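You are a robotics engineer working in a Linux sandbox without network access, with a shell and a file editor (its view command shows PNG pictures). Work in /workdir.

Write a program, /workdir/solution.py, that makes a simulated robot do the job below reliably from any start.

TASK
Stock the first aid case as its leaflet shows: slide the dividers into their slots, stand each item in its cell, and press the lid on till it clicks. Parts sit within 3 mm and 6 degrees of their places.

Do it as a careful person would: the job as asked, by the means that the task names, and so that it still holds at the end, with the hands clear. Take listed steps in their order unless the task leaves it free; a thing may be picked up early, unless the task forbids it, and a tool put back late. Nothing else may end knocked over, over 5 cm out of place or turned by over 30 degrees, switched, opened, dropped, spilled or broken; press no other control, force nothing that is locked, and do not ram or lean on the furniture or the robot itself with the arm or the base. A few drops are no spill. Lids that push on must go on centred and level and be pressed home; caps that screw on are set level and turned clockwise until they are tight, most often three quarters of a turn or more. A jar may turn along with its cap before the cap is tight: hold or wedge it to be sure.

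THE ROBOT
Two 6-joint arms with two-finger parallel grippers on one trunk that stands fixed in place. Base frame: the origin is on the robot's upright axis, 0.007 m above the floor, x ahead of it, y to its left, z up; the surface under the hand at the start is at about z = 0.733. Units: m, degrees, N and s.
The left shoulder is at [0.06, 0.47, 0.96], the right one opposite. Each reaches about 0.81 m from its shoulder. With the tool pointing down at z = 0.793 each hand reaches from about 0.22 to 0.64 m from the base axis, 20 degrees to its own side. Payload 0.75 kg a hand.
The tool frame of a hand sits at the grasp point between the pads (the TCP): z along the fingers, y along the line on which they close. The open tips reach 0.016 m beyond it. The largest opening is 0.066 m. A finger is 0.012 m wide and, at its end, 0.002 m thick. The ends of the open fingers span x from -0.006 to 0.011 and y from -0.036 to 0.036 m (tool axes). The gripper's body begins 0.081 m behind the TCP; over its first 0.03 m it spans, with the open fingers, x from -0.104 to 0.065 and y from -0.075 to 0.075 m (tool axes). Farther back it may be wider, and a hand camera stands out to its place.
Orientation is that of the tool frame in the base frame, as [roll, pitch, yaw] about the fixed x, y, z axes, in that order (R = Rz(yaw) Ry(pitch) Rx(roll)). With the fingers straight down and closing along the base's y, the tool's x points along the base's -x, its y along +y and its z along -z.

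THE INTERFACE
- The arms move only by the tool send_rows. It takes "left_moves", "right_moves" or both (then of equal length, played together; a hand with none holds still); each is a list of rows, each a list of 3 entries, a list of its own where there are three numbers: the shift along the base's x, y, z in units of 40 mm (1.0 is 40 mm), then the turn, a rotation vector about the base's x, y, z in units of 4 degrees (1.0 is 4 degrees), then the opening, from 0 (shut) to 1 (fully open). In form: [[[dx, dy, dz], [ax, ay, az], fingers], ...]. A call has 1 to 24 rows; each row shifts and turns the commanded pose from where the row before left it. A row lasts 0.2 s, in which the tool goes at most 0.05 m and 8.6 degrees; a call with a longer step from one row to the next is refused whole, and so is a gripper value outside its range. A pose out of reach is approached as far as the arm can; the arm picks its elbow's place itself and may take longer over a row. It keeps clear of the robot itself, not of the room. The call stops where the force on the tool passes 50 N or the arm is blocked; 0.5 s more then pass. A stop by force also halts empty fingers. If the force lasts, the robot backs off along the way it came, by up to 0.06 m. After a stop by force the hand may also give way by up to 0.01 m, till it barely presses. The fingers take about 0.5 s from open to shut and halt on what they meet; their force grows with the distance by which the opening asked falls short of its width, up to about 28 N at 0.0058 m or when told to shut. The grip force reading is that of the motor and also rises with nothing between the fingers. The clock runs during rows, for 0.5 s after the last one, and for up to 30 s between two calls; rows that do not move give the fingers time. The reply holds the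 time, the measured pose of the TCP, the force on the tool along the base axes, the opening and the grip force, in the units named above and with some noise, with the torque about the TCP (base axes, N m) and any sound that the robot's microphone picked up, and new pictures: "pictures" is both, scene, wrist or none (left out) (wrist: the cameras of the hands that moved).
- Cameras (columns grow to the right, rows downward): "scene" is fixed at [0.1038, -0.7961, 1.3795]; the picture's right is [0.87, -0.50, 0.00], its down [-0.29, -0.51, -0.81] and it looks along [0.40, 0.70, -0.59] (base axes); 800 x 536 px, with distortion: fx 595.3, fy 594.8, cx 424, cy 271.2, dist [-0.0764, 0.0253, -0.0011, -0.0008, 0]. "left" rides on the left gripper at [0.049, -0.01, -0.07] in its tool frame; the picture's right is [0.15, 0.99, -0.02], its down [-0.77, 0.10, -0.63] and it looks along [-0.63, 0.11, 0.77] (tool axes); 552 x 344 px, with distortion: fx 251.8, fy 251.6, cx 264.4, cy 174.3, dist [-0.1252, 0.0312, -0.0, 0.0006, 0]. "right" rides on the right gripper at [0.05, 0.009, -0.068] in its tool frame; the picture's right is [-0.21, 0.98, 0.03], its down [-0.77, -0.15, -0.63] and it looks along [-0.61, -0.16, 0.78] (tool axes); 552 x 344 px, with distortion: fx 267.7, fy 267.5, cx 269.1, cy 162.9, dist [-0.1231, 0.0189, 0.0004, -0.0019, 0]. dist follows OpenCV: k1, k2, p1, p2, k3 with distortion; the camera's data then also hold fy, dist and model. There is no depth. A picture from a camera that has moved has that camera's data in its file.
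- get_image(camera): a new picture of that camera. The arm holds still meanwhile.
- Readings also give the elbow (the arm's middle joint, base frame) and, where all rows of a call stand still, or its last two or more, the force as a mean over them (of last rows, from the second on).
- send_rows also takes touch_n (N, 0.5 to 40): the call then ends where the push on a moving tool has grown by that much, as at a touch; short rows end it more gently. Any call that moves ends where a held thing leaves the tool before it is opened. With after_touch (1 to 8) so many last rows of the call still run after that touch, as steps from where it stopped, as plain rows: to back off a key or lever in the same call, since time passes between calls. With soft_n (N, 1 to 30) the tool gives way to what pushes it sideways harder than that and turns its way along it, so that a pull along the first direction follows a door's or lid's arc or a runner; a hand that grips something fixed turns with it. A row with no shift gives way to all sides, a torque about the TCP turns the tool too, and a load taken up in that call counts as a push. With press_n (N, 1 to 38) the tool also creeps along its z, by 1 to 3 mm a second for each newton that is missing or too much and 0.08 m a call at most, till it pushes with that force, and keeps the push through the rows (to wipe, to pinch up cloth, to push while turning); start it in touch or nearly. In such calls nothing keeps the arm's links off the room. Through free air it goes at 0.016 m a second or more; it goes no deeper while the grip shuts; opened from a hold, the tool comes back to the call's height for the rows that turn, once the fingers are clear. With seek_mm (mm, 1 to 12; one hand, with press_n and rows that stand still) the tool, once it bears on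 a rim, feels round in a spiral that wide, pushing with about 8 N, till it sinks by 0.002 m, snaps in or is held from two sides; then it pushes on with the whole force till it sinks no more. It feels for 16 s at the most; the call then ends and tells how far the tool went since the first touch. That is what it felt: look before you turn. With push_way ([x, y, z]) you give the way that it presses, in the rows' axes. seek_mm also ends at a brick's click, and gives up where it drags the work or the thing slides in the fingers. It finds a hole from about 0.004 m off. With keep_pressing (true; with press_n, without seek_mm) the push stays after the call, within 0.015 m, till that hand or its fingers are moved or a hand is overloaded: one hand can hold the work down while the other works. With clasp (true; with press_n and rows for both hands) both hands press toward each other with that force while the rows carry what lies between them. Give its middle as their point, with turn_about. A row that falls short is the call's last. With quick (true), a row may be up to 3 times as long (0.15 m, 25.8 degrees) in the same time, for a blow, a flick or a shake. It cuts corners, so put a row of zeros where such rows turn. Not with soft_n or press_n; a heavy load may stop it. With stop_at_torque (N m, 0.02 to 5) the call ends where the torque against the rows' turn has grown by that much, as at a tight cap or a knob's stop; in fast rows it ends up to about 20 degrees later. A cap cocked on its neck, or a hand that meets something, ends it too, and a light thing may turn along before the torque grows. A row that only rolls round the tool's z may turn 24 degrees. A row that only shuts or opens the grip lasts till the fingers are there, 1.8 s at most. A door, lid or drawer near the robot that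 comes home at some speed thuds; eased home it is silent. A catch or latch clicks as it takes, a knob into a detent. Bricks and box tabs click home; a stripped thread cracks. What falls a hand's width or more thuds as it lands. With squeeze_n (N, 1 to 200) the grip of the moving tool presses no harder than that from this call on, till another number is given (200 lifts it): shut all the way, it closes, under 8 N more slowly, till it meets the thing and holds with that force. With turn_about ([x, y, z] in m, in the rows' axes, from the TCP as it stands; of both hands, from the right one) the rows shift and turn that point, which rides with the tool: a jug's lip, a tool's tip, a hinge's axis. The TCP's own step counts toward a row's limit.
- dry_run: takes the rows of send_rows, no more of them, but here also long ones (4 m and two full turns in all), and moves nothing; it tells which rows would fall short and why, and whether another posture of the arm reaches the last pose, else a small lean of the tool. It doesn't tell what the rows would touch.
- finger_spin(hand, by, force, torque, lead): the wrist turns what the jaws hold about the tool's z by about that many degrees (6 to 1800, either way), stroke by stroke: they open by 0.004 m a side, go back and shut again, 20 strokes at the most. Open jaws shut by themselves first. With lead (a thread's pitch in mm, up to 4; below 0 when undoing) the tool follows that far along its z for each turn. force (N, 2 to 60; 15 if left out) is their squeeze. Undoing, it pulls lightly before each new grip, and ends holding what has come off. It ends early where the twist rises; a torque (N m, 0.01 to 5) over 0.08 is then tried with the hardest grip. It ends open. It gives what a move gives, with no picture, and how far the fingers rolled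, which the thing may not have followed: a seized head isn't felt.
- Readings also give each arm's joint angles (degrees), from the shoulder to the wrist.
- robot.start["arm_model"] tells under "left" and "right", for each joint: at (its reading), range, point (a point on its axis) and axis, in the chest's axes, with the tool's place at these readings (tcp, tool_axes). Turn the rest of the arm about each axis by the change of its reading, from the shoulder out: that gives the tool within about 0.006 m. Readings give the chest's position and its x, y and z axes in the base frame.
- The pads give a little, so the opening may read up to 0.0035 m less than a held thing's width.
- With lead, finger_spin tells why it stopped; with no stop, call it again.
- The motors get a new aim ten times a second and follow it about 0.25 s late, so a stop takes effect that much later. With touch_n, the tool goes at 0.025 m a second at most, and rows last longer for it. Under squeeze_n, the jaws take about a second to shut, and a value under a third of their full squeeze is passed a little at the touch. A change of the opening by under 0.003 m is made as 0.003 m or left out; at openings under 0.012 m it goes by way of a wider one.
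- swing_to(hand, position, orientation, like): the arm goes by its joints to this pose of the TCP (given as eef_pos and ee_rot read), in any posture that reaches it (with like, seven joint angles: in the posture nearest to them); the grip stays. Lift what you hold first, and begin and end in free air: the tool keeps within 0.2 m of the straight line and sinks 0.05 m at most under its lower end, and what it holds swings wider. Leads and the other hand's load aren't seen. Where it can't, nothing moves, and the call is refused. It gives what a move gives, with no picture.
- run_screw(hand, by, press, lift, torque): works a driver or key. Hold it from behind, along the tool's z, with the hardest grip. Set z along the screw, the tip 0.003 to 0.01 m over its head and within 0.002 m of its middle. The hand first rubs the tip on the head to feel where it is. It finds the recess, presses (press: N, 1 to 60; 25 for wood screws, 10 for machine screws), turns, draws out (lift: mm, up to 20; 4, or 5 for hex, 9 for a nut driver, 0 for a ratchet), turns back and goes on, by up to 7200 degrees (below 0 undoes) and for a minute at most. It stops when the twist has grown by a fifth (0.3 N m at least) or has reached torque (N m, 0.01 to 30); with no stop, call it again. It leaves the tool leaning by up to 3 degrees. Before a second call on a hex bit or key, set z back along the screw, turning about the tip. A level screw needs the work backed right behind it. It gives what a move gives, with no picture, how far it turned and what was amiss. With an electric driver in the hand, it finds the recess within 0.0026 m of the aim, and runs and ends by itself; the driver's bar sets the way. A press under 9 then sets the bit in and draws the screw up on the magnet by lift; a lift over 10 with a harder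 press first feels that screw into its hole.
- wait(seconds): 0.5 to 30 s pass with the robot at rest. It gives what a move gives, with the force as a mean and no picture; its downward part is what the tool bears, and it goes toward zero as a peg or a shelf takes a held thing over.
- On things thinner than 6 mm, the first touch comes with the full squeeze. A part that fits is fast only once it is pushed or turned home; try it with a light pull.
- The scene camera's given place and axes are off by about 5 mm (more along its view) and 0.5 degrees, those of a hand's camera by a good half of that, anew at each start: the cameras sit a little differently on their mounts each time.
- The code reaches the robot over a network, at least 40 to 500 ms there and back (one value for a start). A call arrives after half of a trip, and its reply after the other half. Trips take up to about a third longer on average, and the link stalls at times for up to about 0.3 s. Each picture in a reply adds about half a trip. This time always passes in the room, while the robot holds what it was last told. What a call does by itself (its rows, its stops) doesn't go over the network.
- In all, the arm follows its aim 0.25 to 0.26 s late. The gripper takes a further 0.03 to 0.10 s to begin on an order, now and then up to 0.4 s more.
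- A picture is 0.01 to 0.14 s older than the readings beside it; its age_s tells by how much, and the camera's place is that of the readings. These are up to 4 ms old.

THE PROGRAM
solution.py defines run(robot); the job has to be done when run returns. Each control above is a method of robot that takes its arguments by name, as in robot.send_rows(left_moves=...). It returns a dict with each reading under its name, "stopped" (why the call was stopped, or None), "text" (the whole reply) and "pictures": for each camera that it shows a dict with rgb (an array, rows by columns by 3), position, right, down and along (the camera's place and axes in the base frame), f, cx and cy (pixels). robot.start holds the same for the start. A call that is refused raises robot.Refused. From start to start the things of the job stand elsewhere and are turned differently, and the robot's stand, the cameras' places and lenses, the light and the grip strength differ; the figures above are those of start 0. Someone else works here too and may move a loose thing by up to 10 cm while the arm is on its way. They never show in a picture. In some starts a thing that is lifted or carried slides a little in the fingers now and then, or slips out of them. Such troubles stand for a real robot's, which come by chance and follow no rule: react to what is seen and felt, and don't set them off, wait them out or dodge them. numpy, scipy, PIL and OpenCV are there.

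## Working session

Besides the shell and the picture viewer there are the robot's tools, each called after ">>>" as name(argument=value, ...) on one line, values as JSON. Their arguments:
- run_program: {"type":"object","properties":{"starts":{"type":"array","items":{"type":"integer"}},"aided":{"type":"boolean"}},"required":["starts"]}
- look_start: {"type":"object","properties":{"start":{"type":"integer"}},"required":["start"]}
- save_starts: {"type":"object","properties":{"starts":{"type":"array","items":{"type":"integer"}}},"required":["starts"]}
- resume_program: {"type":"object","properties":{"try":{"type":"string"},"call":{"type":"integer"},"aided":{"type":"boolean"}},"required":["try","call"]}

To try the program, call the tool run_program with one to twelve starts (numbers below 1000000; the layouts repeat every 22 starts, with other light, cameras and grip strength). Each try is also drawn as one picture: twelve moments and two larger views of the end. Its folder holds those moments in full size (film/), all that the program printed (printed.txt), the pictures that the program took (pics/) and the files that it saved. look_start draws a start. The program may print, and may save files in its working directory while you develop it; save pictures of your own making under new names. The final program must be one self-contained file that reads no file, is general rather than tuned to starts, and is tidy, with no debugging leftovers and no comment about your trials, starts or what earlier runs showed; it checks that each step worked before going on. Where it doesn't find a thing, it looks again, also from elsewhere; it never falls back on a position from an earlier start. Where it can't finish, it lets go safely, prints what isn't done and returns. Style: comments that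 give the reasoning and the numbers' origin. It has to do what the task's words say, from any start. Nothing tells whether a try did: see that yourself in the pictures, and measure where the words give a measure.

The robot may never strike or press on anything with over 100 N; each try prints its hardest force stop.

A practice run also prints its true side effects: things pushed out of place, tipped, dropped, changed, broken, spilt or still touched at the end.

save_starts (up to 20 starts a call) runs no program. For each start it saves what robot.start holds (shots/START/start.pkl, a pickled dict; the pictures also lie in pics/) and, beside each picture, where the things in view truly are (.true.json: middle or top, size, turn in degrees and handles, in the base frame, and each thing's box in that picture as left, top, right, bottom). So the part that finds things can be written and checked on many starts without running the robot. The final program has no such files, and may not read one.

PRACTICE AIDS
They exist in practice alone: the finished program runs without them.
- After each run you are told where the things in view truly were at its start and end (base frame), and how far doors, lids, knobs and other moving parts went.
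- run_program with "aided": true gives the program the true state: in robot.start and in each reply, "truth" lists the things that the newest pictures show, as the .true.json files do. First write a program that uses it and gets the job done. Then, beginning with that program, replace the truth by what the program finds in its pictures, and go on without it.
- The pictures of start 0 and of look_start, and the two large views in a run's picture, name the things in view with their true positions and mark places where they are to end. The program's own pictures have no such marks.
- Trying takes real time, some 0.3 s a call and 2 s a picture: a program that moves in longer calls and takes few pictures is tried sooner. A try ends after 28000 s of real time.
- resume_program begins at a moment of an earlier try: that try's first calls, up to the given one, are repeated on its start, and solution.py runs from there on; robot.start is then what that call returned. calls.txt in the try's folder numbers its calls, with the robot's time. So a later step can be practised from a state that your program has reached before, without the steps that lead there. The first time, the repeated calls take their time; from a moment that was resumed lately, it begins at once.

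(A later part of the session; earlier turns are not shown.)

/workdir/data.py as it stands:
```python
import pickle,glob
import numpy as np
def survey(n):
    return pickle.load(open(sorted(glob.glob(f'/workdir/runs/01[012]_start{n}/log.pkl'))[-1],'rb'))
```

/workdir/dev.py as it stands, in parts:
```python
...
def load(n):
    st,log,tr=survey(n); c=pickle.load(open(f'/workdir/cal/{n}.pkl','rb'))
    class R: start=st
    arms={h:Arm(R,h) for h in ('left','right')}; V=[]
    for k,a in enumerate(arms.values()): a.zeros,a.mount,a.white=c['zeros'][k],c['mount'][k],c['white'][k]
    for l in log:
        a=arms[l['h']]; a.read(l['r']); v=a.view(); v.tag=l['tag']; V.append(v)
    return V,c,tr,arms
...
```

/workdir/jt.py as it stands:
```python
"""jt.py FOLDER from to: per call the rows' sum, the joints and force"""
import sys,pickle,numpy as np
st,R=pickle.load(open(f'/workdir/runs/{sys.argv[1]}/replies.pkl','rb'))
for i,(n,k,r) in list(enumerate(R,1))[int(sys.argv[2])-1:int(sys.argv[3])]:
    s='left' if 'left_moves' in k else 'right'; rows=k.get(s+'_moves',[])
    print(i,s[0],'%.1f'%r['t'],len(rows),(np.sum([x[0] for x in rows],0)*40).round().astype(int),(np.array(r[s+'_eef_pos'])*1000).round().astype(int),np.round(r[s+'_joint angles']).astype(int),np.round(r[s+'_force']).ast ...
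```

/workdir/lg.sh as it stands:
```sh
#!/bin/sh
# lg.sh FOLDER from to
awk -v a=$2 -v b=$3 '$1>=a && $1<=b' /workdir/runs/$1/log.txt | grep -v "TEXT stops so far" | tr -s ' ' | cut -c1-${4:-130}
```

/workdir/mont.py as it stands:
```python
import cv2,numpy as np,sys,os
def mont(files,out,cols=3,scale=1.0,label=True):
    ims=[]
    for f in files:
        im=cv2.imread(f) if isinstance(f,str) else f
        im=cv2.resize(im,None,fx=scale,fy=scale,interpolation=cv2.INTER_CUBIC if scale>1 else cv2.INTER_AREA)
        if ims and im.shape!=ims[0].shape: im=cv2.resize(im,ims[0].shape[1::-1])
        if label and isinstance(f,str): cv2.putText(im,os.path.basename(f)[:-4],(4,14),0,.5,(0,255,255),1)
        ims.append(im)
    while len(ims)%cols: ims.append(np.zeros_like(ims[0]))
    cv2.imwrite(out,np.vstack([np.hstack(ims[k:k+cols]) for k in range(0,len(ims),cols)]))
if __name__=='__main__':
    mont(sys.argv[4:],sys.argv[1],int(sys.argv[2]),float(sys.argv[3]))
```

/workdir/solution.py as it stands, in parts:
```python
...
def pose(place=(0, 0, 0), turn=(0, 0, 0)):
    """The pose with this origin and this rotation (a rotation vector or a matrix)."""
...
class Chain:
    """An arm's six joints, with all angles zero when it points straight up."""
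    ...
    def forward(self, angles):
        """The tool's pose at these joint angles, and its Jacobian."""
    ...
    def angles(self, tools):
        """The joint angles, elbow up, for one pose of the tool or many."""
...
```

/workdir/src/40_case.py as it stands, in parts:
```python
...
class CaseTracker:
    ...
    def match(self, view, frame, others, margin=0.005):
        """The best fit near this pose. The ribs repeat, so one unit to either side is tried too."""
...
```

```bash
cd /workdir && ./lg.sh 025_start62 372 388 170; python3 jt.py 025_start62 374 392
```

```text
372 fit case (361.4 35.8 750.5 y-70.3 t0.7) s0.81 c0.93 n353
372 surprise 1.1
372 fit after (-88.7 35.2 5.8 y0.1 t0.1) s0.91 c0.80 n92
372 SEAT exam glove box [-1.2 0.1 -0.2 -0. 0.1 0.1] s0.91 c0.80
372 truth exam glove box [-88.3 35. 37. ] tilt 0 yaw 0 mine [-88.7 35.2 36.8] tilt 0.1 yaw 0.1
372 fit after (-25.5 34.3 6.0 y15.0 t0.2) s0.74 c0.87 n100
372 SEAT iodine bottle [-0.4 -0.8 0. 0.1 0.2 -0. ] s0.74 c0.87
372 truth iodine bottle [-24.4 34. 41. ] tilt 0 yaw -9 mine [-25.4 34.3 41. ] tilt 0.2 yaw 15.0
372 fit after (24.7 35.0 6.0 y15.2 t0.3) s0.80 c0.82 n74
372 SEAT cotton ball jar [-0.4 -0.1 0. 0. -0.3 0.2] s0.80 c0.82
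372 truth case divider [ 0.6 35.1 28. ] tilt 0 yaw 0 mine [24.6 35. 33.9] tilt 0.3 yaw 15.2
372 fit after (73.5 33.6 5.7 y15.3 t0.4) s0.72 c0.81 n83
372 SEAT cold spray can [-1.5 -1.3 -0.3 -0.4 -0. 0.3] s0.72 c0.81
372 truth case divider [49.7 34.5 28. ] tilt 0 yaw 0 mine [73.5 33.8 41.8] tilt 0.4 yaw 15.3
372 fit after (111.6 36.1 6.0 y-0.1 t0.3) s0.82 c0.92 n45
372 SEAT alcohol wipe box [-1. 1.1 0. -0.2 -0.3 -0.1] s0.82 c0.92
372 truth case divider [100. 34.5 28. ] tilt 0 yaw 0 mine [111.5 36.2 36. ] tilt 0.3 yaw -0.1
372 fit after (-99.6 -35.7 5.9 y14.7 t0.8) s0.56 c0.94 n125
372 SEAT eye wash bottle [ 0.7 -0.3 -0.1 -0.6 0.5 -0.3] s0.56 c0.94
372 truth eye wash bottle [-99.4 -35.7 40. ] tilt 0 yaw 21 mine [-99.3 -35.4 39.8] tilt 0.8 yaw 14.7
372 fit after (-49.0 -34.1 5.5 y14.9 t0.3) s0.75 c0.95 n66
372 SEAT burn gel jar [ 1.1 1.1 -0.5 -0.3 0.1 -0.1] s0.75 c0.95
372 truth burn gel jar [-48.7 -34.9 34. ] tilt 0 yaw 16 mine [-48.9 -34. 33.4] tilt 0.3 yaw 14.9
372 fit after (-11.7 -34.8 6.1 y-0.4 t0.2) s0.87 c0.90 n72
372 SEAT bandage strip box [ 0.8 0.4 0.1 -0.2 -0. -0.4] s0.87 c0.90
372 truth bandage strip box [-11.4 -35.3 39. ] tilt 0 yaw -1 mine [-11.7 -34.7 39.1] tilt 0.2 yaw -0.4
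372 fit after (38.8 -34.5 6.2 y0.2 t0.3) s0.88 c0.65 n73
372 SEAT gauze pad box [ 1.2 0.6 0.2 0.1 -0.3 0.2] s0.88 c0.65
372 truth gauze pad box [ 38.9 -35.3 35. ] tilt 0 yaw 0 mine [ 38.7 -34.5 35.2] tilt 0.3 yaw 0.2
372 fit after (99.2 -33.4 5.9 y12.3 t1.2) s0.63 c0.86 n60
372 SEAT elastic bandage [-0.3 2. -0.1 -0.7 0.9 -2.7] s0.63 c0.86
372 truth elastic bandage [100.6 -36.5 33. ] tilt None yaw 69 mine [ 99.7 -33.1 33.4] tilt 1.2 yaw 12.3
372 take lid right (601.7 -197.6 751.7 y109.7 t0.0) cost 1.1 tip [ 1. -2.1 68.2] axis [ 8.7 -17.3 -98.1]
375 fit before (601.6 -195.6 752.6 y109.9 t0.3) s0.82 c1.00 n191
375 shift [-0. 2. 0.9 0.3 0.2 0.2]
377 fit before (600.6 -197.4 754.0 y109.8 t0.2) s0.73 c1.00 n152
377 shift [-1. -1.8 1.4 -0.3 0.1 -0.1]
378 settle [-0.2 0.1 -0.3 -0.1 0. 0.2]
379 feel [ 0.4 0.2 0.9 -0.1 -0.2 0.3]
381 gap 16.3 22.3
382 SHORT [10.2 2.5 42.4] [ 25.6 64.5 33.2 5.9 74.6 -83.7]
384 STOPPED stopped in row 3 (right hand): the force on the tool passed its limit at 50 N (the readings are from after the stop); the commanded pose is now the measured o
384 SHORT [-243.6 235.1 77.7] [ 25.6 64.4 30.5 5.1 76.2 -82.9]
385 MISHAP the right arm was stopped on its way: None
385 SET DOWN (600.6 -197.4 754.0 y109.8 t0.2)
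386 STOPPED stopped in row 5 (right hand): the force on the tool passed its limit at 50 N (the readings are from after the stop); the commanded pose is now the measured o
386 SHORT [ 6.9 5.9 51. ] [ 25.8 64.4 35.8 5. 71.3 -83.5]
387 CHECKPOINT 1 cpu 95
387 SEARCH ['lid'] [ 594.4 -200.3 838.1]
388 STOPPED stopped in row 7 (right hand): the force on the tool passed its limit at 66 N (the readings are from after the stop); the commanded pose is now the measured o
388 SHORT [-287.9 -270.6 155. ] [ 25.5 63.2 28.6 3.6 83.4 -80.5]
374 r 1049.4 24 [ 282  242 -149] [ 581 -234  904] [ 22  41   0  59   7  70 -88] [1 0 3] 65.9 
375 r 1050.7 2 [  1   0 -16] [ 583 -233  889] [ 22  42   0  60   7  68 -88] [1 0 4] 65.9 
376 r 1053.1 5 [17 45  5] [ 600 -189  888] [ 26  52   0  41   6  77 -83] [-12  -6   0] 25.9 
377 r 1055.1 5 [ -1  -2 -31] [ 598 -188  861] [ 26  52   0  45   6  72 -84] [2 1 4] 25.9 
378 r 1057.7 7 [-1 -2  1] [ 598 -190  862] [ 26  52   0  46   6  72 -84] [2 2 3] 25.9 
379 r 1060.0 6 [  0   0 -25] [ 598 -190  838] [ 26  53   0  48   6  68 -84] [1 1 4] 25.9 
380 r 1061.3 1 [0 0 0] [ 598 -190  837] [ 26  53   0  48   6  69 -84] [-14  -7   2] 16.3 
381 r 1062.5 1 [0 0 0] [ 598 -190  837] [ 26  53   0  48   6  69 -84] [-16  -8   3] 16.3 
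382 r 1064.7 6 [ 3  1 64] [ 593 -193  854] [ 26  53   0  44   6  75 -84] [ 17   8 -15] 16.3 
383 r 1065.9 1 [0 0 0] [ 593 -193  854] [ 26  53   0  44   6  75 -84] [ 18   8 -16] 16.3 
384 r 1067.7 18 [-237  235   94] [ 600 -193  870] [ 26  53   0  42   5  76 -83] [ 0  0 -4] 16.3 
385 r 1069.1 1 [0 0 0] [ 599 -193  869] [ 26  53   0  42   5  76 -83] [2 2 0] 16.3 
386 r 1071.4 5 [ 1  5 22] [ 594 -194  842] [ 26  53   0  47   5  71 -84] [ 0  0 -3] 16.3 
387 r 1072.8 1 [0 0 0] [ 593 -196  837] [ 26  53   0  48   5  70 -83] [22 10 -1] 15.9 
388 r 1075.1 23 [-295 -281  203] [ 587 -205  889] [ 26  52   0  40   4  84 -81] [-9 -5 -7] 16.3 
389 r 1076.3 1 [0 0 0] [ 588 -204  892] [ 26  52   0  39   4  84 -81] [-15  -7  -8] 16.3 
390 l 1081.8 22 [ 139 -535  -82] [431 -57 966] [47 45  0 46 29 64 36] [ 6 -5  4] 65.5 
391 l 1085.4 12 [ 40  35 -64] [469 -23 907] [44 51  0 43 23 67 -7] [ 1 -3  5] 65.5 
392 l 1088.1 6 [-36 -39  15] [433 -60 899] [52 49  0 47 12 60 18] [ 4 -5 -4] 65.5 
```

```bash
cd /workdir && ls runs/025_start62 | grep -v '^d[0-9]' | grep -v state | head -20; ls runs/025_start62/film; ls runs/025_start62 | grep '^d3[789]' | head -30; ls runs/025_start62/pics | tail -20
```

```text
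calls.txt
film
film.png
fits.pkl
log.txt
pics
printed.txt
replies.pkl
solution.py
00_0s.png
01_69s.png
02_119s.png
03_213s.png
04_302s.png
05_470s.png
06_648s.png
07_935s.png
08_1100s.png
09_1368s.png
10_1608s.png
11_1904s.png
d371_208_case.jpg
d371_209_after.jpg
d372_210_case.jpg
d372_211_after.jpg
d372_212_after.jpg
d372_213_after.jpg
d372_214_after.jpg
d372_215_after.jpg
d372_216_after.jpg
d372_217_after.jpg
d372_218_after.jpg
d372_219_after.jpg
d372_220_after.jpg
d375_221_before.jpg
d377_222_before.jpg
d392_223_tray.jpg
d392_224_tray.jpg
d392_225_all.jpg
d392_226_all.jpg
d392_227_all.jpg
d392_228_all.jpg
d392_229_all.jpg
d392_230_all.jpg
d395_231_tray.jpg
d395_232_tray.jpg
d395_233_all.jpg
d395_234_all.jpg
d395_235_all.jpg
d395_236_all.jpg
d395_237_all.jpg
612_right.json
612_right.png
613_right.json
613_right.png
617_right.json
617_right.png
623_right.json
623_right.png
625_left.json
625_left.png
628_right.json
628_right.png
630_right.json
630_right.png
638_right.json
638_right.png
640_right.json
640_right.png
642_right.json
642_right.png
```

```bash
cd /workdir && python3 mont.py /tmp/m.png 2 1 runs/025_start62/film/08_1100s.png runs/025_start62/film/07_935s.png runs/025_start62/d375_221_before.jpg runs/025_start62/d377_222_before.jpg 2>&1 | tail -3
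```

```text
(no output)
```

View /tmp/m.png

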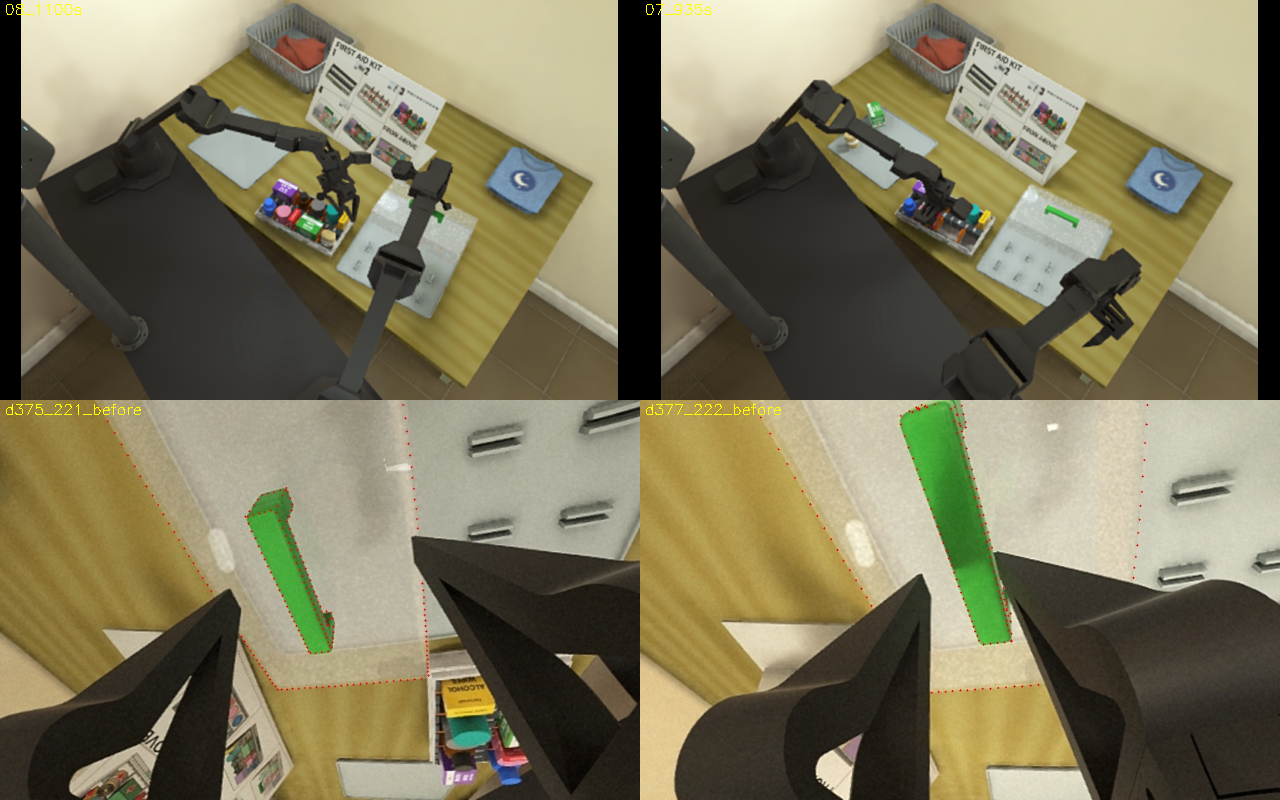

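```bash
cd /workdir && python3 jt.py 025_start62 393 700 | awk '$2=="r"' | head -50; grep -c . runs/025_start62/calls.txt; grep STOPPED runs/025_start62/log.txt | cut -c1-400 | head -3
```

```text
407 r 1189.7 5 [ 12  16 -16] [ 593 -194  868] [ 26  52   0  44   5  75 -83] [-16  -7  -6] 15.9 
408 r 1191.1 1 [0 0 0] [ 591 -195  860] [ 26  52   0  46   5  74 -83] [10  4 -5] 15.9 
409 r 1193.3 22 [-294 -282  177] [ 586 -202  902] [ 26  52   0  38   3  85 -80] [-17  -9  -6] 15.9 
410 r 1194.5 1 [0 0 0] [ 586 -202  902] [ 26  52   0  38   3  85 -80] [-8 -4 -5] 15.9 
431 r 1317.4 5 [ 14  11 -28] [ 590 -195  872] [ 26  52   0  44   4  77 -82] [-9 -4 -4] 15.9 
432 r 1318.8 1 [0 0 0] [ 588 -196  865] [ 26  52   0  45   4  76 -82] [11  5 -4] 15.9 
433 r 1321.1 22 [-291 -281  173] [ 584 -204  898] [ 26  52   0  38   3  86 -80] [-19  -9  -6] 15.9 
434 r 1322.3 1 [0 0 0] [ 583 -204  897] [ 26  52   0  38   3  86 -80] [-21 -10  -6] 15.9 
455 r 1454.9 6 [ 16  13 -25] [ 586 -200  862] [ 26  52   0  45   4  77 -82] [-15  -7  -7] 15.9 
456 r 1456.2 1 [0 0 0] [ 586 -200  861] [ 26  52   0  45   4  77 -82] [-16  -7  -5] 15.9 
457 r 1458.5 22 [-287 -276  183] [ 581 -212  905] [ 26  51   0  38   2  88 -77] [-10  -5  -6] 15.9 
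458 r 1459.7 1 [0 0 0] [ 581 -210  906] [ 26  51   0  38   2  88 -77] [-6 -2 -5] 15.9 
485 r 1631.5 6 [ 19  21 -32] [ 590 -199  881] [ 26  51   0  43   4  78 -81] [-8 -3 -5] 15.9 
486 r 1632.9 1 [0 0 0] [ 590 -200  881] [ 26  51   0  43   4  78 -81] [-4 -2 -4] 15.9 
487 r 1635.1 22 [-291 -276  164] [ 583 -210  902] [ 26  51   0  40   2  85 -78] [-12  -7  -6] 15.9 
488 r 1636.3 1 [0 0 0] [ 583 -208  904] [ 26  51   0  39   3  86 -78] [-21 -10  -7] 15.9 
494 r 1669.4 6 [ 16  19 -29] [ 598 -189  868] [ 26  51   0  47   5  71 -84] [12  6 -5] 15.9 
495 r 1672.7 5 [ -2   0 -15] [ 595 -190  848] [ 27  51   0  51   2  67 -81] [16  8 -6] 15.9 
496 r 1674.5 4 [  1  -1 -16] [ 597 -190  843] [ 27  51   0  52   2  65 -81] [ 0  0 -2] 15.9 
497 r 1675.9 1 [0 0 0] [ 597 -190  843] [ 27  51   0  52   2  65 -81] [-8 -3 -4] 26.3 
498 r 1678.3 7 [ 3  1 70] [ 600 -188  900] [ 27  47   0  48   2  71 -81] [ 4  1 -6] 25.9 
499 r 1683.7 22 [-305 -287  134] [ 301 -472 1059] [ -1  -8   0 102   0 107   0] [9 1 2] 25.9 
502 r 1699.6 24 [ 283  241 -148] [ 581 -235  913] [ 22  40   0  59   7  71 -88] [0 1 4] 65.9 
503 r 1700.9 2 [  1   0 -17] [ 582 -234  895] [ 22  41   0  60   7  68 -88] [0 0 4] 65.9 
504 r 1703.2 5 [22 47  8] [ 604 -188  899] [ 26  52   0  38   6  79 -84] [-18 -10  -2] 25.9 
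505 r 1705.3 6 [ -1   0 -38] [ 605 -188  865] [ 26  54   0  42   6  74 -84] [ 1 -1  4] 25.9 
506 r 1707.8 6 [-1  0  1] [ 602 -190  861] [ 26  54   0  43   6  73 -84] [7 4 3] 25.9 
507 r 1709.9 5 [  1  -1 -25] [ 603 -189  842] [ 26  54   0  45   6  70 -84] [1 0 3] 25.9 
508 r 1712.1 6 [0 0 0] [ 603 -189  841] [ 26  54   0  46   6  70 -84] [3 1 3] 25.9 
509 r 1714.3 6 [0 0 0] [ 601 -189  837] [ 26  54   0  46   6  69 -84] [6 3 3] 25.9 
510 r 1715.7 1 [0 0 0] [ 601 -189  837] [ 26  54   0  46   6  69 -84] [10  5  4] 16.3 
511 r 1716.9 1 [0 0 0] [ 601 -189  837] [ 26  54   0  46   6  69 -84] [9 4 3] 16.3 
512 r 1719.0 6 [ 4 -1 64] [ 598 -190  861] [ 26  54   0  42   6  76 -84] [ 12   7 -13] 16.3 
513 r 1721.6 18 [-252  231   51] [ 572 -173  902] [ 28  54   0  34   5  88 -80] [-12  -7  -8] 16.3 
514 r 1723.0 1 [0 0 0] [ 577 -183  904] [ 27  54   0  34   5  88 -80] [-19 -10  -8] 16.3 
515 r 1725.0 5 [ 31 -19 -35] [ 610 -204  869] [ 24  54   0  40   6  76 -84] [ 6  2 -2] 16.3 
516 r 1727.7 7 [-6 17 -6] [ 599 -188  851] [ 26  54   0  44   6  72 -83] [-1 -2 -9] 16.3 
517 r 1729.7 5 [ -1  -2 -28] [ 600 -186  841] [ 26  54   0  46   6  70 -84] [0 0 0] 16.3 
518 r 1731.0 1 [0 0 0] [ 600 -185  842] [ 26  54   0  46   6  70 -84] [-16  -7   1] 26.3 
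519 r 1733.4 7 [ 1  3 70] [ 602 -184  895] [ 26  52   0  40   6  77 -83] [ 1 -1 -5] 26.3 
520 r 1738.8 22 [-308 -292  137] [ 301 -472 1055] [ -1  -8   0 103   1 107   0] [9 0 1] 26.3 
523 r 1755.0 24 [ 288  243 -145] [ 585 -231  912] [ 22  42   0  56   7  72 -88] [1 1 4] 65.9 
524 r 1756.3 2 [  1   1 -17] [ 587 -231  895] [ 22  42   0  57   7  70 -88] [1 0 5] 65.9 
525 r 1758.6 5 [16 47  8] [ 602 -186  897] [ 26  52   0  38   6  79 -83] [-19 -10  -2] 25.9 
526 r 1760.5 5 [ -1   0 -37] [ 601 -186  862] [ 26  53   0  43   6  73 -84] [-1  0  3] 25.9 
527 r 1763.0 6 [  0  -1 -24] [ 601 -186  840] [ 26  54   0  46   6  70 -84] [2 0 4] 25.9 
528 r 1764.3 1 [0 0 0] [ 601 -186  839] [ 26  54   0  46   6  70 -84] [-10  -5   3] 16.6 
529 r 1765.5 1 [0 0 0] [ 601 -186  839] [ 26  54   0  46   6  70 -84] [-10  -6   3] 16.6 
530 r 1767.6 6 [ 2  2 63] [ 598 -187  860] [ 26  54   0  41   6  76 -83] [ 12   6 -13] 16.6 
531 r 1770.3 18 [-250  226   54] [ 570 -171  903] [ 29  54   0  34   5  88 -79] [-18 -12  -6] 16.6 
583
384 STOPPED stopped in row 3 (right hand): the force on the tool passed its limit at 50 N (the readings are from after the stop); the commanded pose is now the measured one
386 STOPPED stopped in row 5 (right hand): the force on the tool passed its limit at 50 N (the readings are from after the stop); the commanded pose is now the measured one
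388 STOPPED stopped in row 7 (right hand): the force on the tool passed its limit at 66 N (the readings are from after the stop); the commanded pose is now the measured one
```

```bash
cd /workdir && grep -n "met something" runs/025_start71/log.txt | head -2; grep -n "met something" runs/025_start72/log.txt | head -2
```

```text
731:422 MISHAP the fingers met something at the lid
775:435 MISHAP the fingers met something at the lid
122: 68 MISHAP the fingers met something at the divider
135: 78 MISHAP the fingers met something at the divider
```

```bash
cd /workdir && cat dev.py | head -40; cat > tq.py <<'E'
"""tq.py FOLDER from to: per call the extra joint torques"""
import sys,pickle,numpy as np
import solution as S
st,R=pickle.load(open(f'/workdir/runs/{sys.argv[1]}/replies.pkl','rb'))
ch={s:S.Chain(st,s) for s in('left','right')}
for i,(n,k,r) in list(enumerate(R,1))[int(sys.argv[2])-1:int(sys.argv[3])]:
    s='left' if 'left_moves' in k else 'right'; rows=k.get(s+'_moves',[])
    if len(sys.argv)>4 and s[0]!=sys.argv[4]: continue
    T=S.pose(r[s+'_eef_pos'],S.Rotation.from_euler('xyz',r[s+'_ee_rot'],degrees=True).as_matrix())
    a=ch[s].angles(T); J=ch[s].forward(a)[1]
    tau=J.T@np.r_[r[s+'_force'],r[s+'_torque']]
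    print(i,s[0],len(rows),(np.sum([x[0] for x in rows],0)*40).round().astype(int),(a/S.DEG).round(1),'tau',tau.round(1)[:3],round(r[s+'_finger_gap']*1000,1),'STOP' if r['stopped'] else '')
E
python3 tq.py 025_start62 373 389 r;python3 tq.py 025_start62 494 531 r
```

```text
import glob,time,pickle,sys
for _f in sorted(glob.glob('/workdir/src/*.py')): exec(compile(open(_f).read(),_f,'exec'))
from data import survey
from mont import mont
np.set_printoptions(precision=2,suppress=True,linewidth=200)
def draw(view,things,others=(),scale=1,col=(0,0,255)):
    im=cv2.resize(view.raw[...,::-1].copy(),None,fx=scale,fy=scale,interpolation=cv2.INTER_CUBIC)
    for t in things:
        o=Outline(view,t,[x for x in list(things)+list(others) if x is not t])
        if o.count:
            for u in o.pixels: cv2.circle(im,tuple(np.round((u+.5)*scale-.5).astype(int).tolist()),int(scale>2),col,-1)
    return im
def camframe(p): return pose(p['position'],Rotation.from_matrix(np.array([p['right'],p['down'],p['along']]).T).as_matrix())
def load(n):
    st,log,tr=survey(n); c=pickle.load(open(f'/workdir/cal/{n}.pkl','rb'))
    class R: start=st
    arms={h:Arm(R,h) for h in ('left','right')}; V=[]
    for k,a in enumerate(arms.values()): a.zeros,a.mount,a.white=c['zeros'][k],c['mount'][k],c['white'][k]
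    for l in log:
        a=arms[l['h']]; a.read(l['r']); v=a.view(); v.tag=l['tag']; V.append(v)
    return V,c,tr,arms
def shape_terms(o,thing,variants,h):
    """pixels per unit of each parameter"""
    P=carry(inverse(thing.frame),o.points); A,B=thing.edge_ends[:,0],thing.edge_ends[:,1]
    t=np.clip(((P[:,None]-A)*(B-A)).sum(2)/((B-A)**2).sum(1),0,1); k=np.linalg.norm(A+t[...,None]*(B-A)-P[:,None],axis=2).argmin(1); t=t[np.arange(len(P)),k]
    idx=[];off=0
    for so in thing.solids:
        idx.append(off+np.abs(so.edge_ends[:,:,None]-so.corners).sum(3).argmin(2)); off+=len(so.corners)
    idx=np.concatenate(idx)[k]; out=[]
    for w in variants:
        d=(w.corners-thing.corners)/h; out.append((((d[idx[:,0]]*(1-t[:,None])+d[idx[:,1]]*t[:,None])@thing.frame[:3,:3].T)*o.terms[:,:3]).sum(1))
    return np.array(out).T
def fit_shape(maker,p,inst,rounds=(4,3,2,2),fixed=(),prior=3.):
    """inst: list of [frame,views,others,freedom]; last fitted frames are returned"""
    keys=[k for k in p if k not in fixed]; p=dict(p); cur=[i[0] for i in inst]; am=[np.zeros(i[3].shape[1]) for i in inst]
    for R in rounds:
        th=maker(**p); var=[maker(**{**p,k:p[k]+.05}) for k in keys]; N=np.eye(len(keys))/prior**2; b=np.zeros(len(keys)); sup=[]; back=[]
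        for j,(F,views,others,fr) in enumerate(inst):
            t=th.at(nudged(F,fr@am[j])); os=[o for v in views if (o:=Outline(v,t,others)).count]
            if not os: back.append(None); continue
374 r 24 [ 282  242 -149] [ 22.2  51.7  47.8   6.8  70.3 -87.4] tau [ 0.2 -1.6 -1. ] 65.9 
375 r 2 [  1   0 -16] [ 22.2  52.9  48.7   6.8  68.2 -87.7] tau [ 0.  -2.1 -1.3] 65.9 
376 r 5 [17 45  5] [ 25.7  63.1  29.7   5.9  76.9 -83.4] tau [0.2 0.9 2.6] 25.9 
377 r 5 [ -1  -2 -31] [ 25.7  63.5  34.1   6.3  72.1 -83.9] tau [-0.2 -2.6 -1.8] 25.9 
378 r 7 [-1 -2  1] [ 25.6  63.   34.9   6.   71.9 -84.1] tau [ 0.2 -2.1 -1.6] 25.9 
379 r 6 [  0   0 -25] [ 25.6  64.2  37.1   6.1  68.3 -84.6] tau [ 0.6 -2.2 -1.3] 25.9 
380 r 1 [0 0 0] [ 25.6  64.6  36.6   6.1  68.7 -84.5] tau [0.1 0.6 3.4] 16.3 
381 r 1 [0 0 0] [ 25.6  64.6  36.6   6.1  68.7 -84.5] tau [0.1 0.3 3.4] 16.3 
382 r 6 [ 3  1 64] [ 25.6  64.5  33.2   5.9  74.6 -83.7] tau [-0.4  7.   0.3] 16.3 
383 r 1 [0 0 0] [ 25.6  64.5  33.2   5.9  74.6 -83.7] tau [-0.5  7.2  0.2] 16.3 
384 r 18 [-237  235   94] [ 25.6  64.4  30.5   5.1  76.2 -82.9] tau [0.1 2.2 1.3] 16.3 STOP
385 r 1 [0 0 0] [ 25.6  64.4  30.7   5.1  76.  -82.9] tau [ 0.4  0.2 -0.2] 16.3 
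386 r 5 [ 1  5 22] [ 25.8  64.4  35.8   5.   71.3 -83.5] tau [0.2 2.  1.1] 16.3 STOP
387 r 1 [0 0 0] [ 25.6  64.3  37.    5.   70.5 -83.2] tau [-0.8 -2.  -5.5] 15.9 
388 r 23 [-295 -281  203] [ 25.5  63.2  28.6   3.6  83.4 -80.5] tau [0.  4.7 4.2] 16.3 STOP
389 r 1 [0 0 0] [ 25.5  63.3  27.9   3.5  83.8 -80.5] tau [0.1 5.5 5.7] 16.3 
494 r 6 [ 16  19 -29] [ 26.   61.9  36.    5.3  70.6 -83.8] tau [-0.3  2.  -1.2] 15.9 
495 r 5 [ -2   0 -15] [ 27.1  61.9  39.6   1.7  67.1 -81.1] tau [-0.1  2.  -2.2] 15.9 
496 r 4 [  1  -1 -16] [ 27.   61.8  41.    1.7  64.7 -81.4] tau [0.  1.2 0.6] 15.9 
497 r 1 [0 0 0] [ 27.   61.8  41.    1.7  64.8 -81.4] tau [0.4 2.9 3.1] 26.3 
498 r 7 [ 3  1 70] [ 27.   58.4  36.7   1.7  70.7 -81.4] tau [-0.4  3.1  0.9] 25.9 
499 r 22 [-305 -287  134] [ -0.7   2.7  91.2   0.3 107.3   0.5] tau [ 0.3  0.1 -2.5] 25.9 
502 r 24 [ 283  241 -148] [ 22.   51.   47.4   6.8  71.  -87.9] tau [ 0.3 -2.1 -1.3] 65.9 
503 r 2 [  1   0 -17] [ 22.   51.9  49.2   6.9  68.2 -88.3] tau [-0.2 -2.  -1. ] 65.9 
504 r 5 [22 47  8] [ 25.5  63.7  26.6   5.9  78.8 -83.6] tau [-0.1  2.   4.3] 25.9 
505 r 6 [ -1   0 -38] [ 25.4  64.9  30.9   6.1  73.4 -83.9] tau [-0.6 -2.1 -1.1] 25.9 
506 r 6 [-1  0  1] [ 25.4  64.6  32.2   6.3  73.1 -84.2] tau [ 0.1 -2.1 -2.4] 25.9 
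507 r 5 [  1  -1 -25] [ 25.5  65.4  34.2   6.2  69.7 -84.4] tau [-0.6 -1.9 -1.1] 25.9 
508 r 6 [0 0 0] [ 25.5  65.5  34.3   6.1  69.7 -84.4] tau [-0.5 -2.1 -1.6] 25.9 
509 r 6 [0 0 0] [ 25.6  65.4  35.    6.2  69.1 -84.1] tau [ 0.1 -2.2 -2.3] 25.9 
510 r 1 [0 0 0] [ 25.6  65.4  35.    6.2  69.1 -84.2] tau [ 0.  -3.2 -3.5] 16.3 
511 r 1 [0 0 0] [ 25.6  65.3  35.3   6.2  68.9 -84.2] tau [-0.3 -2.8 -3.2] 16.3 
512 r 6 [ 4 -1 64] [ 25.6  65.3  30.6   6.   75.6 -83.7] tau [0.2 6.3 0.9] 16.3 
513 r 18 [-252  231   51] [ 28.3  65.   22.7   5.3  88.2 -79.8] tau [0.1 5.2 4.8] 16.3 STOP
514 r 1 [0 0 0] [ 27.3  65.   22.6   5.2  88.4 -79.8] tau [0.4 5.6 6.1] 16.3 
515 r 5 [ 31 -19 -35] [ 23.8  65.   29.6   6.3  75.7 -84.4] tau [-0.4  0.7 -0.6] 16.3 
516 r 7 [-6 17 -6] [ 25.8  65.1  33.    5.8  72.2 -83.1] tau [-0.6  5.4  3.2] 16.3 
517 r 5 [ -1  -2 -28] [ 25.9  65.2  34.7   6.   69.7 -83.7] tau [0.1 0.4 0.3] 16.3 
518 r 1 [0 0 0] [ 26.   65.3  34.4   6.   69.9 -83.7] tau [0.6 1.6 4.1] 26.3 
519 r 7 [ 1  3 70] [ 25.9  63.2  28.2   6.   77.  -83. ] tau [-0.7  3.   1.5] 26.3 
520 r 22 [-308 -292  137] [ -1.4   2.7  92.    1.  106.7   0.1] tau [ 0.2  0.4 -2.4] 26.3 
523 r 24 [ 288  243 -145] [ 22.2  52.7  44.6   6.8  72.5 -87.7] tau [ 0.1 -2.1 -1.4] 65.9 
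524 r 2 [  1   1 -17] [ 22.2  53.7  46.1   6.9  70.  -88.1] tau [-0.2 -2.4 -1.4] 65.9 
525 r 5 [16 47  8] [ 25.8  63.6  27.1   5.9  78.5 -83.4] tau [0.1 2.3 4.6] 25.9 
526 r 5 [ -1   0 -37] [ 25.8  64.5  31.9   6.   73.  -83.7] tau [ 0.3 -1.5 -0.4] 25.9 
527 r 6 [  0  -1 -24] [ 25.8  65.5  34.4   6.3  69.4 -84.2] tau [-0.4 -2.1 -1.3] 25.9 
528 r 1 [0 0 0] [ 25.8  65.6  34.4   6.3  69.5 -84.3] tau [ 0.2 -0.4  1.9] 16.6 
529 r 1 [0 0 0] [ 25.8  65.6  34.4   6.3  69.5 -84.3] tau [-0.3 -0.2  2. ] 16.6 
530 r 6 [ 2  2 63] [ 25.9  65.6  30.2   6.   75.6 -83.4] tau [-0.5  6.1  0.8] 16.6 
531 r 18 [-250  226   54] [ 28.7  64.8  23.1   5.   88.1 -79. ] tau [-0.5  4.5  5.7] 16.6 STOP
```

```bash
cd /workdir && ./lg.sh 025_start71 416 423 150 | tail -12; python3 tq.py 025_start71 416 423;  ./lg.sh 025_start72 60 69 150 | tail -12; python3 tq.py 025_start72 62 69
```

```text
417 fit case (467.4 44.2 741.3 y-14.3 t0.3) s0.79 c0.89 n299
417 surprise 0.5
417 fit after (-100.4 -34.1 6.0 y-15.5 t1.9) s0.57 c0.81 n105
417 SEAT eye wash bottle [ 0.5 0.3 -0. 1.3 1.4 -0.5] s0.57 c0.81
417 truth eye wash bottle [-99.6 -35.3 40. ] tilt 0 yaw -57 mine [-99.5 -34.8 39.9] tilt 1.9 yaw -15.5
417 take lid right (526.2 -332.3 742.7 y70.9 t0.0) cost 2.9 tip [-3.1 -4. 69.1] axis [-25.9 -33. -90.8]
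419 fit before (524.6 -333.0 744.1 y70.7 t0.3) s0.75 c1.00 n200
419 shift [-1.5 -0.7 1.4 0.2 0.3 -0.2]
421 fit before (523.4 -332.7 745.7 y70.6 t0.6) s0.87 c1.00 n131
421 shift [-1.2 0.3 1.6 -0.1 0.3 -0.1]
422 feel [ 5.4 1. 22.3 -0.2 -1.6 0.8]
422 MISHAP the fingers met something at the lid
416 l 8 [-24  42  70] [-52.9  56.1  30.9  12.9 103.5  19.2] tau [-1.1 -0.5 -3.5] 65.9 
417 l 10 [69 38 -1] [-41.8  56.   30.4   4.6  97.4  62.6] tau [-0.   0.2 -2.8] 65.9 
418 l 20 [-181  354   86] [  3.4   2.5  92.7  -2.9 107.1   1.7] tau [-0.1  0.1 -2.3] 65.9 
419 r 19 [ 189  163 -170] [ 30.5  34.6  84.9 -29.5  60.3 -28.1] tau [ 0.2 -1.8 -1.2] 65.9 
420 r 5 [45  0  7] [ 27.5  40.7  74.2 -28.2  63.1 -32.9] tau [-0.5  0.7  3.2] 25.9 
421 r 5 [ -2  -1 -36] [ 27.5  43.6  75.9 -29.3  59.2 -30.6] tau [ 0.  -2.2 -1.4] 25.9 
422 r 5 [ -1   2 -23] [ 27.7  43.8  76.1 -30.7  57.8 -29.8] tau [  0.9 -13.2  -4.8] 25.9 
423 r 1 [0 0 0] [ 27.7  43.7  76.3 -30.8  57.6 -29.7] tau [  0.4 -13.5  -4.9] 25.9 
 63 surprise 1.1
 63 fit after (-49.9 34.7 6.0 y-179.7 t0.4) s0.88 c0.89 n79
 63 SEAT divider [-0.1 -0.4 -0. -0.1 -0.4 0.3] s0.88 c0.89
 63 truth case divider [-49.8 34.3 28. ] tilt 0 yaw 1 mine [-50.1 34.7 27.8] tilt 0.4 yaw 0.3
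 63 CHECKPOINT 18 cpu 48
 63 take divider right (278.5 -166.5 748.6 y-91.9 t0.0) cost 2.3 tip [ 0. 0. 30.] axis [ 0. 50. -86.6]
 65 fit before (279.2 -171.9 745.2 y87.5 t0.5) s0.67 c0.73 n141
 65 shift [ 0.7 -5.4 -3.4 -0.5 0.1 -0.6]
 67 fit before (279.1 -170.8 745.2 y87.7 t0.5) s0.74 c0.76 n218
 67 shift [-0.1 1.1 0. 0. -0.1 0.2]
 68 feel [ 0.8 0.3 10. 0.1 -0.1 -0.3]
 68 MISHAP the fingers met something at the divider
62 l 7 [ 6 -4 55] [-42.8  38.1  87.2  -8.   55.3  85. ] tau [0.4 2.8 1.4] 14.3 
63 l 16 [-37  11  25] [-50.3  37.4  81.4   3.4  74.7  -4.8] tau [0.  0.8 3.6] 66.1 
64 l 16 [-33 322 189] [  2.1   2.6  93.1   2.6 107.5   3.1] tau [-0.1  0.9  1.2] 66.1 
65 r 22 [ -93  356 -225] [ 81.1  28.5 110.3 -44.9  43.5 112.6] tau [ 0.5 -1.2 -1.2] 66.1 
66 r 6 [ 59 -30   9] [ 70.   26.5 113.7 -48.1  38.  106.1] tau [ 0.8  1.  -1.9] 14.3 
67 r 4 [ -3  -2 -28] [ 70.2  29.7 114.1 -51.5  36.  110.6] tau [-0.2 -1.6 -1.1] 14.3 
68 r 5 [ -1   1 -22] [ 70.2  31.7 114.1 -53.6  35.  113.2] tau [-0.  -1.6 -1.2] 14.3 
69 r 1 [0 0 0] [ 70.2  31.7 114.1 -53.7  34.9 113.1] tau [-0.1 -1.5 -0.9] 14.3 
```

```bash
cd /workdir && python3 - <<'E'
import pickle
st,R=pickle.load(open('runs/025_start72/replies.pkl','rb'))
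for i in (67,68): print(i,R[i-1][2]['text'][:700],'\n')
E
python3 jt.py 025_start72 65 70; ls runs/025_start72/film runs/025_start72/d6[57]*; python3 - <<'E'
import glob,pickle,re,collections
c=collections.Counter()
for f in sorted(glob.glob('/workdir/runs/02*/replies.pkl')):
    st,R=pickle.load(open(f,'rb'))
    for n,k,r in R:
        for l in r['text'].split('\n'):
            if not re.match(r'(t|left_\w+|right_\w+|left_joint angles|right_joint angles|chest \w+):',l): c[re.sub(r'[-\d.]+','#',l)[:230]]+=1
for k,v in c.most_common(20): print(v,k)
E
```

```text
67 t: 234.1
left_eef_pos: [0.2929, 0.4871, 1.0524]
left_ee_rot: [178.5, -23.3, 179.5]
left_force: [-1.7, 0.2, -6.6]
left_torque: [-0.08, -0.31, 0.04]
left_finger_gap: 0.0661
left_gripper_force: 0.0
left_joint angles: [-2.0, -8.7, 0.0, 104.5, -2.7, 107.5, -3.2]
left_elbow: [0.0731, 0.4699, 1.2659]
right_eef_pos: [0.2704, -0.1576, 0.8103]
right_ee_rot: [-179.8, 29.7, -177.8]
right_force: [0.7, 0.5, 4.3]
right_torque: [-0.17, -0.1, -0.1]
right_finger_gap: 0.0143
right_gripper_force: 0.1
right_joint angles: [70.2, 18.4, 0.0, 125.3, -51.5, 36.0, 110.6]
right_elbow: [0.1111, -0.328, 1.2261]
right joints allow a turn about the tool's z of: [60.0, -90.0]
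chest position: [-0.0001, 0.0, 0.96]
chest axes: 

68 t: 235.6
left_eef_pos: [0.2929, 0.4871, 1.0524]
left_ee_rot: [178.5, -23.3, 179.5]
left_force: [-1.5, -1.2, -4.9]
left_torque: [-0.07, -0.33, -0.01]
left_finger_gap: 0.0661
left_gripper_force: 0.0
left_joint angles: [-2.0, -8.7, 0.0, 104.5, -2.7, 107.5, -3.2]
left_elbow: [0.0731, 0.4699, 1.2659]
right_eef_pos: [0.2705, -0.1575, 0.7989]
right_ee_rot: [-179.6, 29.7, -177.7]
right_force: [0.3, 1.2, 4.5]
right_torque: [-0.26, -0.09, -0.18]
right_finger_gap: 0.0143
right_gripper_force: 0.0
right_joint angles: [70.2, 20.5, 0.0, 125.3, -53.6, 35.0, 113.0]
right_elbow: [0.1139, -0.3191, 1.2201]
right hand out of reach, approached as far as the arm can: row 3 (row 3: the arm would meet the robot's bo 

65 r 230.5 22 [ -93  356 -225] [ 213 -124  830] [ 81  17   0 122 -45  44 112] [-1  2  4] 66.1 
66 r 232.6 6 [ 59 -30   9] [ 271 -158  830] [ 70  15   0 125 -48  38 106] [ 2  8 -5] 14.3 
67 r 234.1 4 [ -3  -2 -28] [ 270 -158  810] [ 70  18   0 125 -52  36 111] [1 0 4] 14.3 
68 r 235.6 5 [ -1   1 -22] [ 270 -158  799] [ 70  20   0 125 -54  35 113] [0 1 4] 14.3 
69 r 236.5 1 [0 0 0] [ 270 -158  799] [ 70  20   0 125 -54  35 113] [0 0 4] 14.3 
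70 r 238.6 7 [ 5  3 61] [ 271 -159  849] [ 70  12   0 124 -45  41 102] [ 1  0 -8] 14.3 
runs/025_start72/film:
00_0s.png
01_37s.png
02_61s.png
03_90s.png
04_139s.png
05_164s.png
06_207s.png
07_246s.png
08_307s.png
09_387s.png
10_454s.png
11_541s.png
3634 right joints allow a turn about the tool's z of: [#, #]
3330 left joints allow a turn about the tool's z of: [#, #]
941 left_mean force: [#, #, #]
941 right_mean force: [#, #, #]
259 stops so far: #, the hardest at # N
88 right hand out of reach, approached as far as the arm can: row # (row #: joint # at its end (# is at the shoulder); short by # m and # degrees)
30 right hand out of reach, approached as far as the arm can: row # (row #: the arm would meet the robot's body; short by # m and # degrees)
29 stopped in row # (right hand): the force on the tool passed its limit at # N (the readings are from after the stop); the commanded pose is now the measured one
6 heard: snap
4 right hand out of reach, approached as far as the arm can: row # (row #: joint #, # at its end (# is at the shoulder); short by # m and # degrees)
4 right hand out of reach, approached as far as the arm can: row # (row #: the arm can't take that pose from this posture; short by # m and # degrees)
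3 the right upper arm leant on something, up to # N
2 the right wrist leant on something, up to # N
2 right hand out of reach, approached as far as the arm can: row # (row #: the arm is stretched; short by # m and # degrees)
1 heard: thud, thud, thud, thud
1 heard: thud, thud, thud
1 heard: thud
1 heard: crack
1 stopped in row # (left hand): the held thing left the tool; the commanded pose is now the measured onels: cannot access 'runs/025_start72/d6[57]*': No such file or directory
```

```bash
cd /workdir && python3 - <<'E'
import glob,pickle,re,collections
import numpy as np
for f in sorted(glob.glob('/workdir/runs/0[012]*/replies.pkl')):
    st,R=pickle.load(open(f,'rb')); seen=collections.Counter()
    for i,(n,k,r) in enumerate(R,1):
        for l in r['text'].split('\n'):
            if 'leant' in l or 'out of reach' in l:
                key=re.sub(r'[-\d.]+','#',l); seen[key]+=1
                s='left' if 'left' in l[:10] else 'right'
                if seen[key]<=1 and (f.split('/')[3]>='020' or 'leant' in l or 'body' in l): print(f.split('/')[3],i,l.replace('out of reach, approached as far as the arm can','OOR').replace('(1 is at the shoulder)','').replace('degrees','d')[:130],np.round(r[s+'_joint angles']).astype(int),np.round(np.array(r[s+'_eef_pos'])*1000).astype(int))
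print([k for k in r])
E
```

```text
021_start1 108 right hand OOR: row 4 (row 4: joint 6 at its end ; short by 0.034 m and 1.0 d) [ 44  16   0 128   1   0 173] [ 370 -170  828]
021_start1 116 right hand OOR: row 11 (row 11: the arm would meet the robot's body; short by 0.017 m and 2.0 d) [ 34 -17   0 163  59  23  41] [ 197 -300  840]
021_start1 157 right hand OOR: row 3 (row 3: joint 2, 6 at its end ; short by 0.011 m and 3.0 d) [ 37  70   0  20  41  29 174] [644  47 938]
021_start1 158 right hand OOR: row 2 (row 2: the arm can't take that pose from this posture; short by 0.003 m and 1.0 d) [ 40  55   0  52  66   3 148] [634  21 934]
021_start1 173 the right upper arm leant on something, up to 14 N [-31 -21   0 151  23 103 136] [ 124 -419  962]
021_start12 19 right hand OOR: row 3 (row 3: joint 5 at its end ; short by 0.007 m and 2.0 d) [ 30  42   0  35  15 125  11] [ 438 -203 1031]
021_start12 71 right hand OOR: row 10 (row 10: the arm would meet the robot's body; short by 0.028 m and 2.0 d) [ 77  27   0 120 -93  40 112] [280 -70 822]
021_start12 78 the right wrist leant on something, up to 6 N [ 76  44   0 100 -55  70 110] [ 301 -136  774]
021_start12 85 right hand OOR: row 7 (row 7: the arm is stretched; short by 0.012 m and 1.0 d) [ 48  56   0  16   8  96 150] [446   2 981]
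025_start62 576 right hand OOR: row 4 (row 4: the arm is stretched; short by 0.012 m and 0.0 d) [ 26  56   0  18   6  95 -82] [ 597 -186  965]
025_start72 68 right hand OOR: row 3 (row 3: the arm would meet the robot's body; short by 0.007 m and 0.0 d) [ 70  20   0 125 -54  35 113] [ 270 -158  799]
['stopped', 'text', 't', 'left_eef_pos', 'left_ee_rot', 'left_force', 'left_torque', 'left_finger_gap', 'left_gripper_force', 'left_joint angles', 'left_elbow', 'right_eef_pos', 'right_ee_rot', 'right_force', 'right_torque', 'right_finger_gap', 'right_gripper_force', 'right_joint angles', 'right_elbow', "right joints allow a turn about the tool's z of", 'chest position', 'chest axes', 'truth', 'pictures']
```

```bash
cd /workdir && for f in runs/0[12]*/log.txt; do d=$(basename $(dirname $f)); n=$(grep -m1 -A14 "take lid" $f | grep -m1 " gap " | awk '{print $1}'); [ -n "$n" ] && { echo $d; python3 tq.py $d $((n-2)) $((n+2)) 2>&1 | grep -v "\[0 0 0\]" | tail -3; }; done
```

```text
020_start0
021_start2
379 r 6 [  3   1 -21] [  14.2   73.2   31.6   52.7   57.  -126. ] tau [ 1.5 -0.8  1.4] 26.1 
381 r 6 [-1  2 61] [  14.1   71.    30.2   50.5   60.4 -122.2] tau [-1.2  5.3  1.5] 18.9 
382 r 24 [-260  219   56] [ 64.3  44.3  61.2 -41.9  44.2  21.3] tau [ 0.1 -0.8 -0.7] 18.9 
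021_start21
350 r 6 [  0   0 -25] [24.3 66.8 39.5 33.5 67.6 88.8] tau [-0.4 -2.2 -1.4] 26.0 
352 r 6 [ 4  1 63] [24.3 64.7 36.7 32.2 72.4 91.9] tau [-0.7  3.5  0.7] 15.3 
353 r 24 [-69  55 101] [39.  56.8 26.4  8.  85.8 28.6] tau [-1.1 -0.3 -4. ] 15.3 
021_start9
361 r 6 [  0   0 -25] [  2.4  46.7  71.4   8.3  68.6 -64.8] tau [-0.2 -0.7  0.6] 25.9 
363 r 6 [ 5 -2 56] [  2.4  43.5  68.4   7.7  74.8 -64. ] tau [-0.4  1.6 -1.5] 15.7 
364 r 24 [-220  438   43] [64.1 43.4 57.5 -4.  68.2 72.1] tau [ 0.1 -1.1 -0.5] 15.7 
022_start61
374 r 5 [  0   2 -24] [ 24.1  51.   68.2 -21.1  71.7 -28.5] tau [ 0.1 -1.9 -1.4] 25.8 
376 r 6 [ 3  1 56] [ 24.2  47.4  66.6 -20.4  76.7 -30.7] tau [-0.   3.3  1.5] 15.7 
377 r 24 [-140  391   47] [  63.3   56.5   38.3  -16.3   69.8 -102.9] tau [-0.6 -1.8 -1.4] 15.5 
022_start64
373 r 6 [  0   0 -25] [ 24.9  43.9  77.   -8.7  49.  -55.2] tau [ 0.5 -1.7 -1.5] 25.5 
375 r 6 [ 4  2 57] [ 25.   41.   74.8  -8.1  54.8 -56. ] tau [0.1 3.8 1.5] 15.0 
376 r 17 [-62 256  46] [ 48.   61.7  24.9  -1.4  82.2 -94.7] tau [-0.2  0.5  1. ] 15.0 
024_start1
661 r 5 [  0   0 -23] [14.4 73.2 27.8 36.1 65.6 87.2] tau [ 0.3 -2.6 -1.9] 26.0 
664 r 6 [ 2  2 65] [14.4 71.  26.  35.  69.2 90.2] tau [0.1 5.2 2.3] 16.2 
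665 r 17 [-211  233   32] [ 47.   48.7  55.7  23.2  45.1 123.5] tau [-0.1 -0.6 -0.3] 16.1 
025_start62
379 r 6 [  0   0 -25] [ 25.6  64.2  37.1   6.1  68.3 -84.6] tau [ 0.6 -2.2 -1.3] 25.9 
382 r 6 [ 3  1 64] [ 25.6  64.5  33.2   5.9  74.6 -83.7] tau [-0.4  7.   0.3] 16.3 
```

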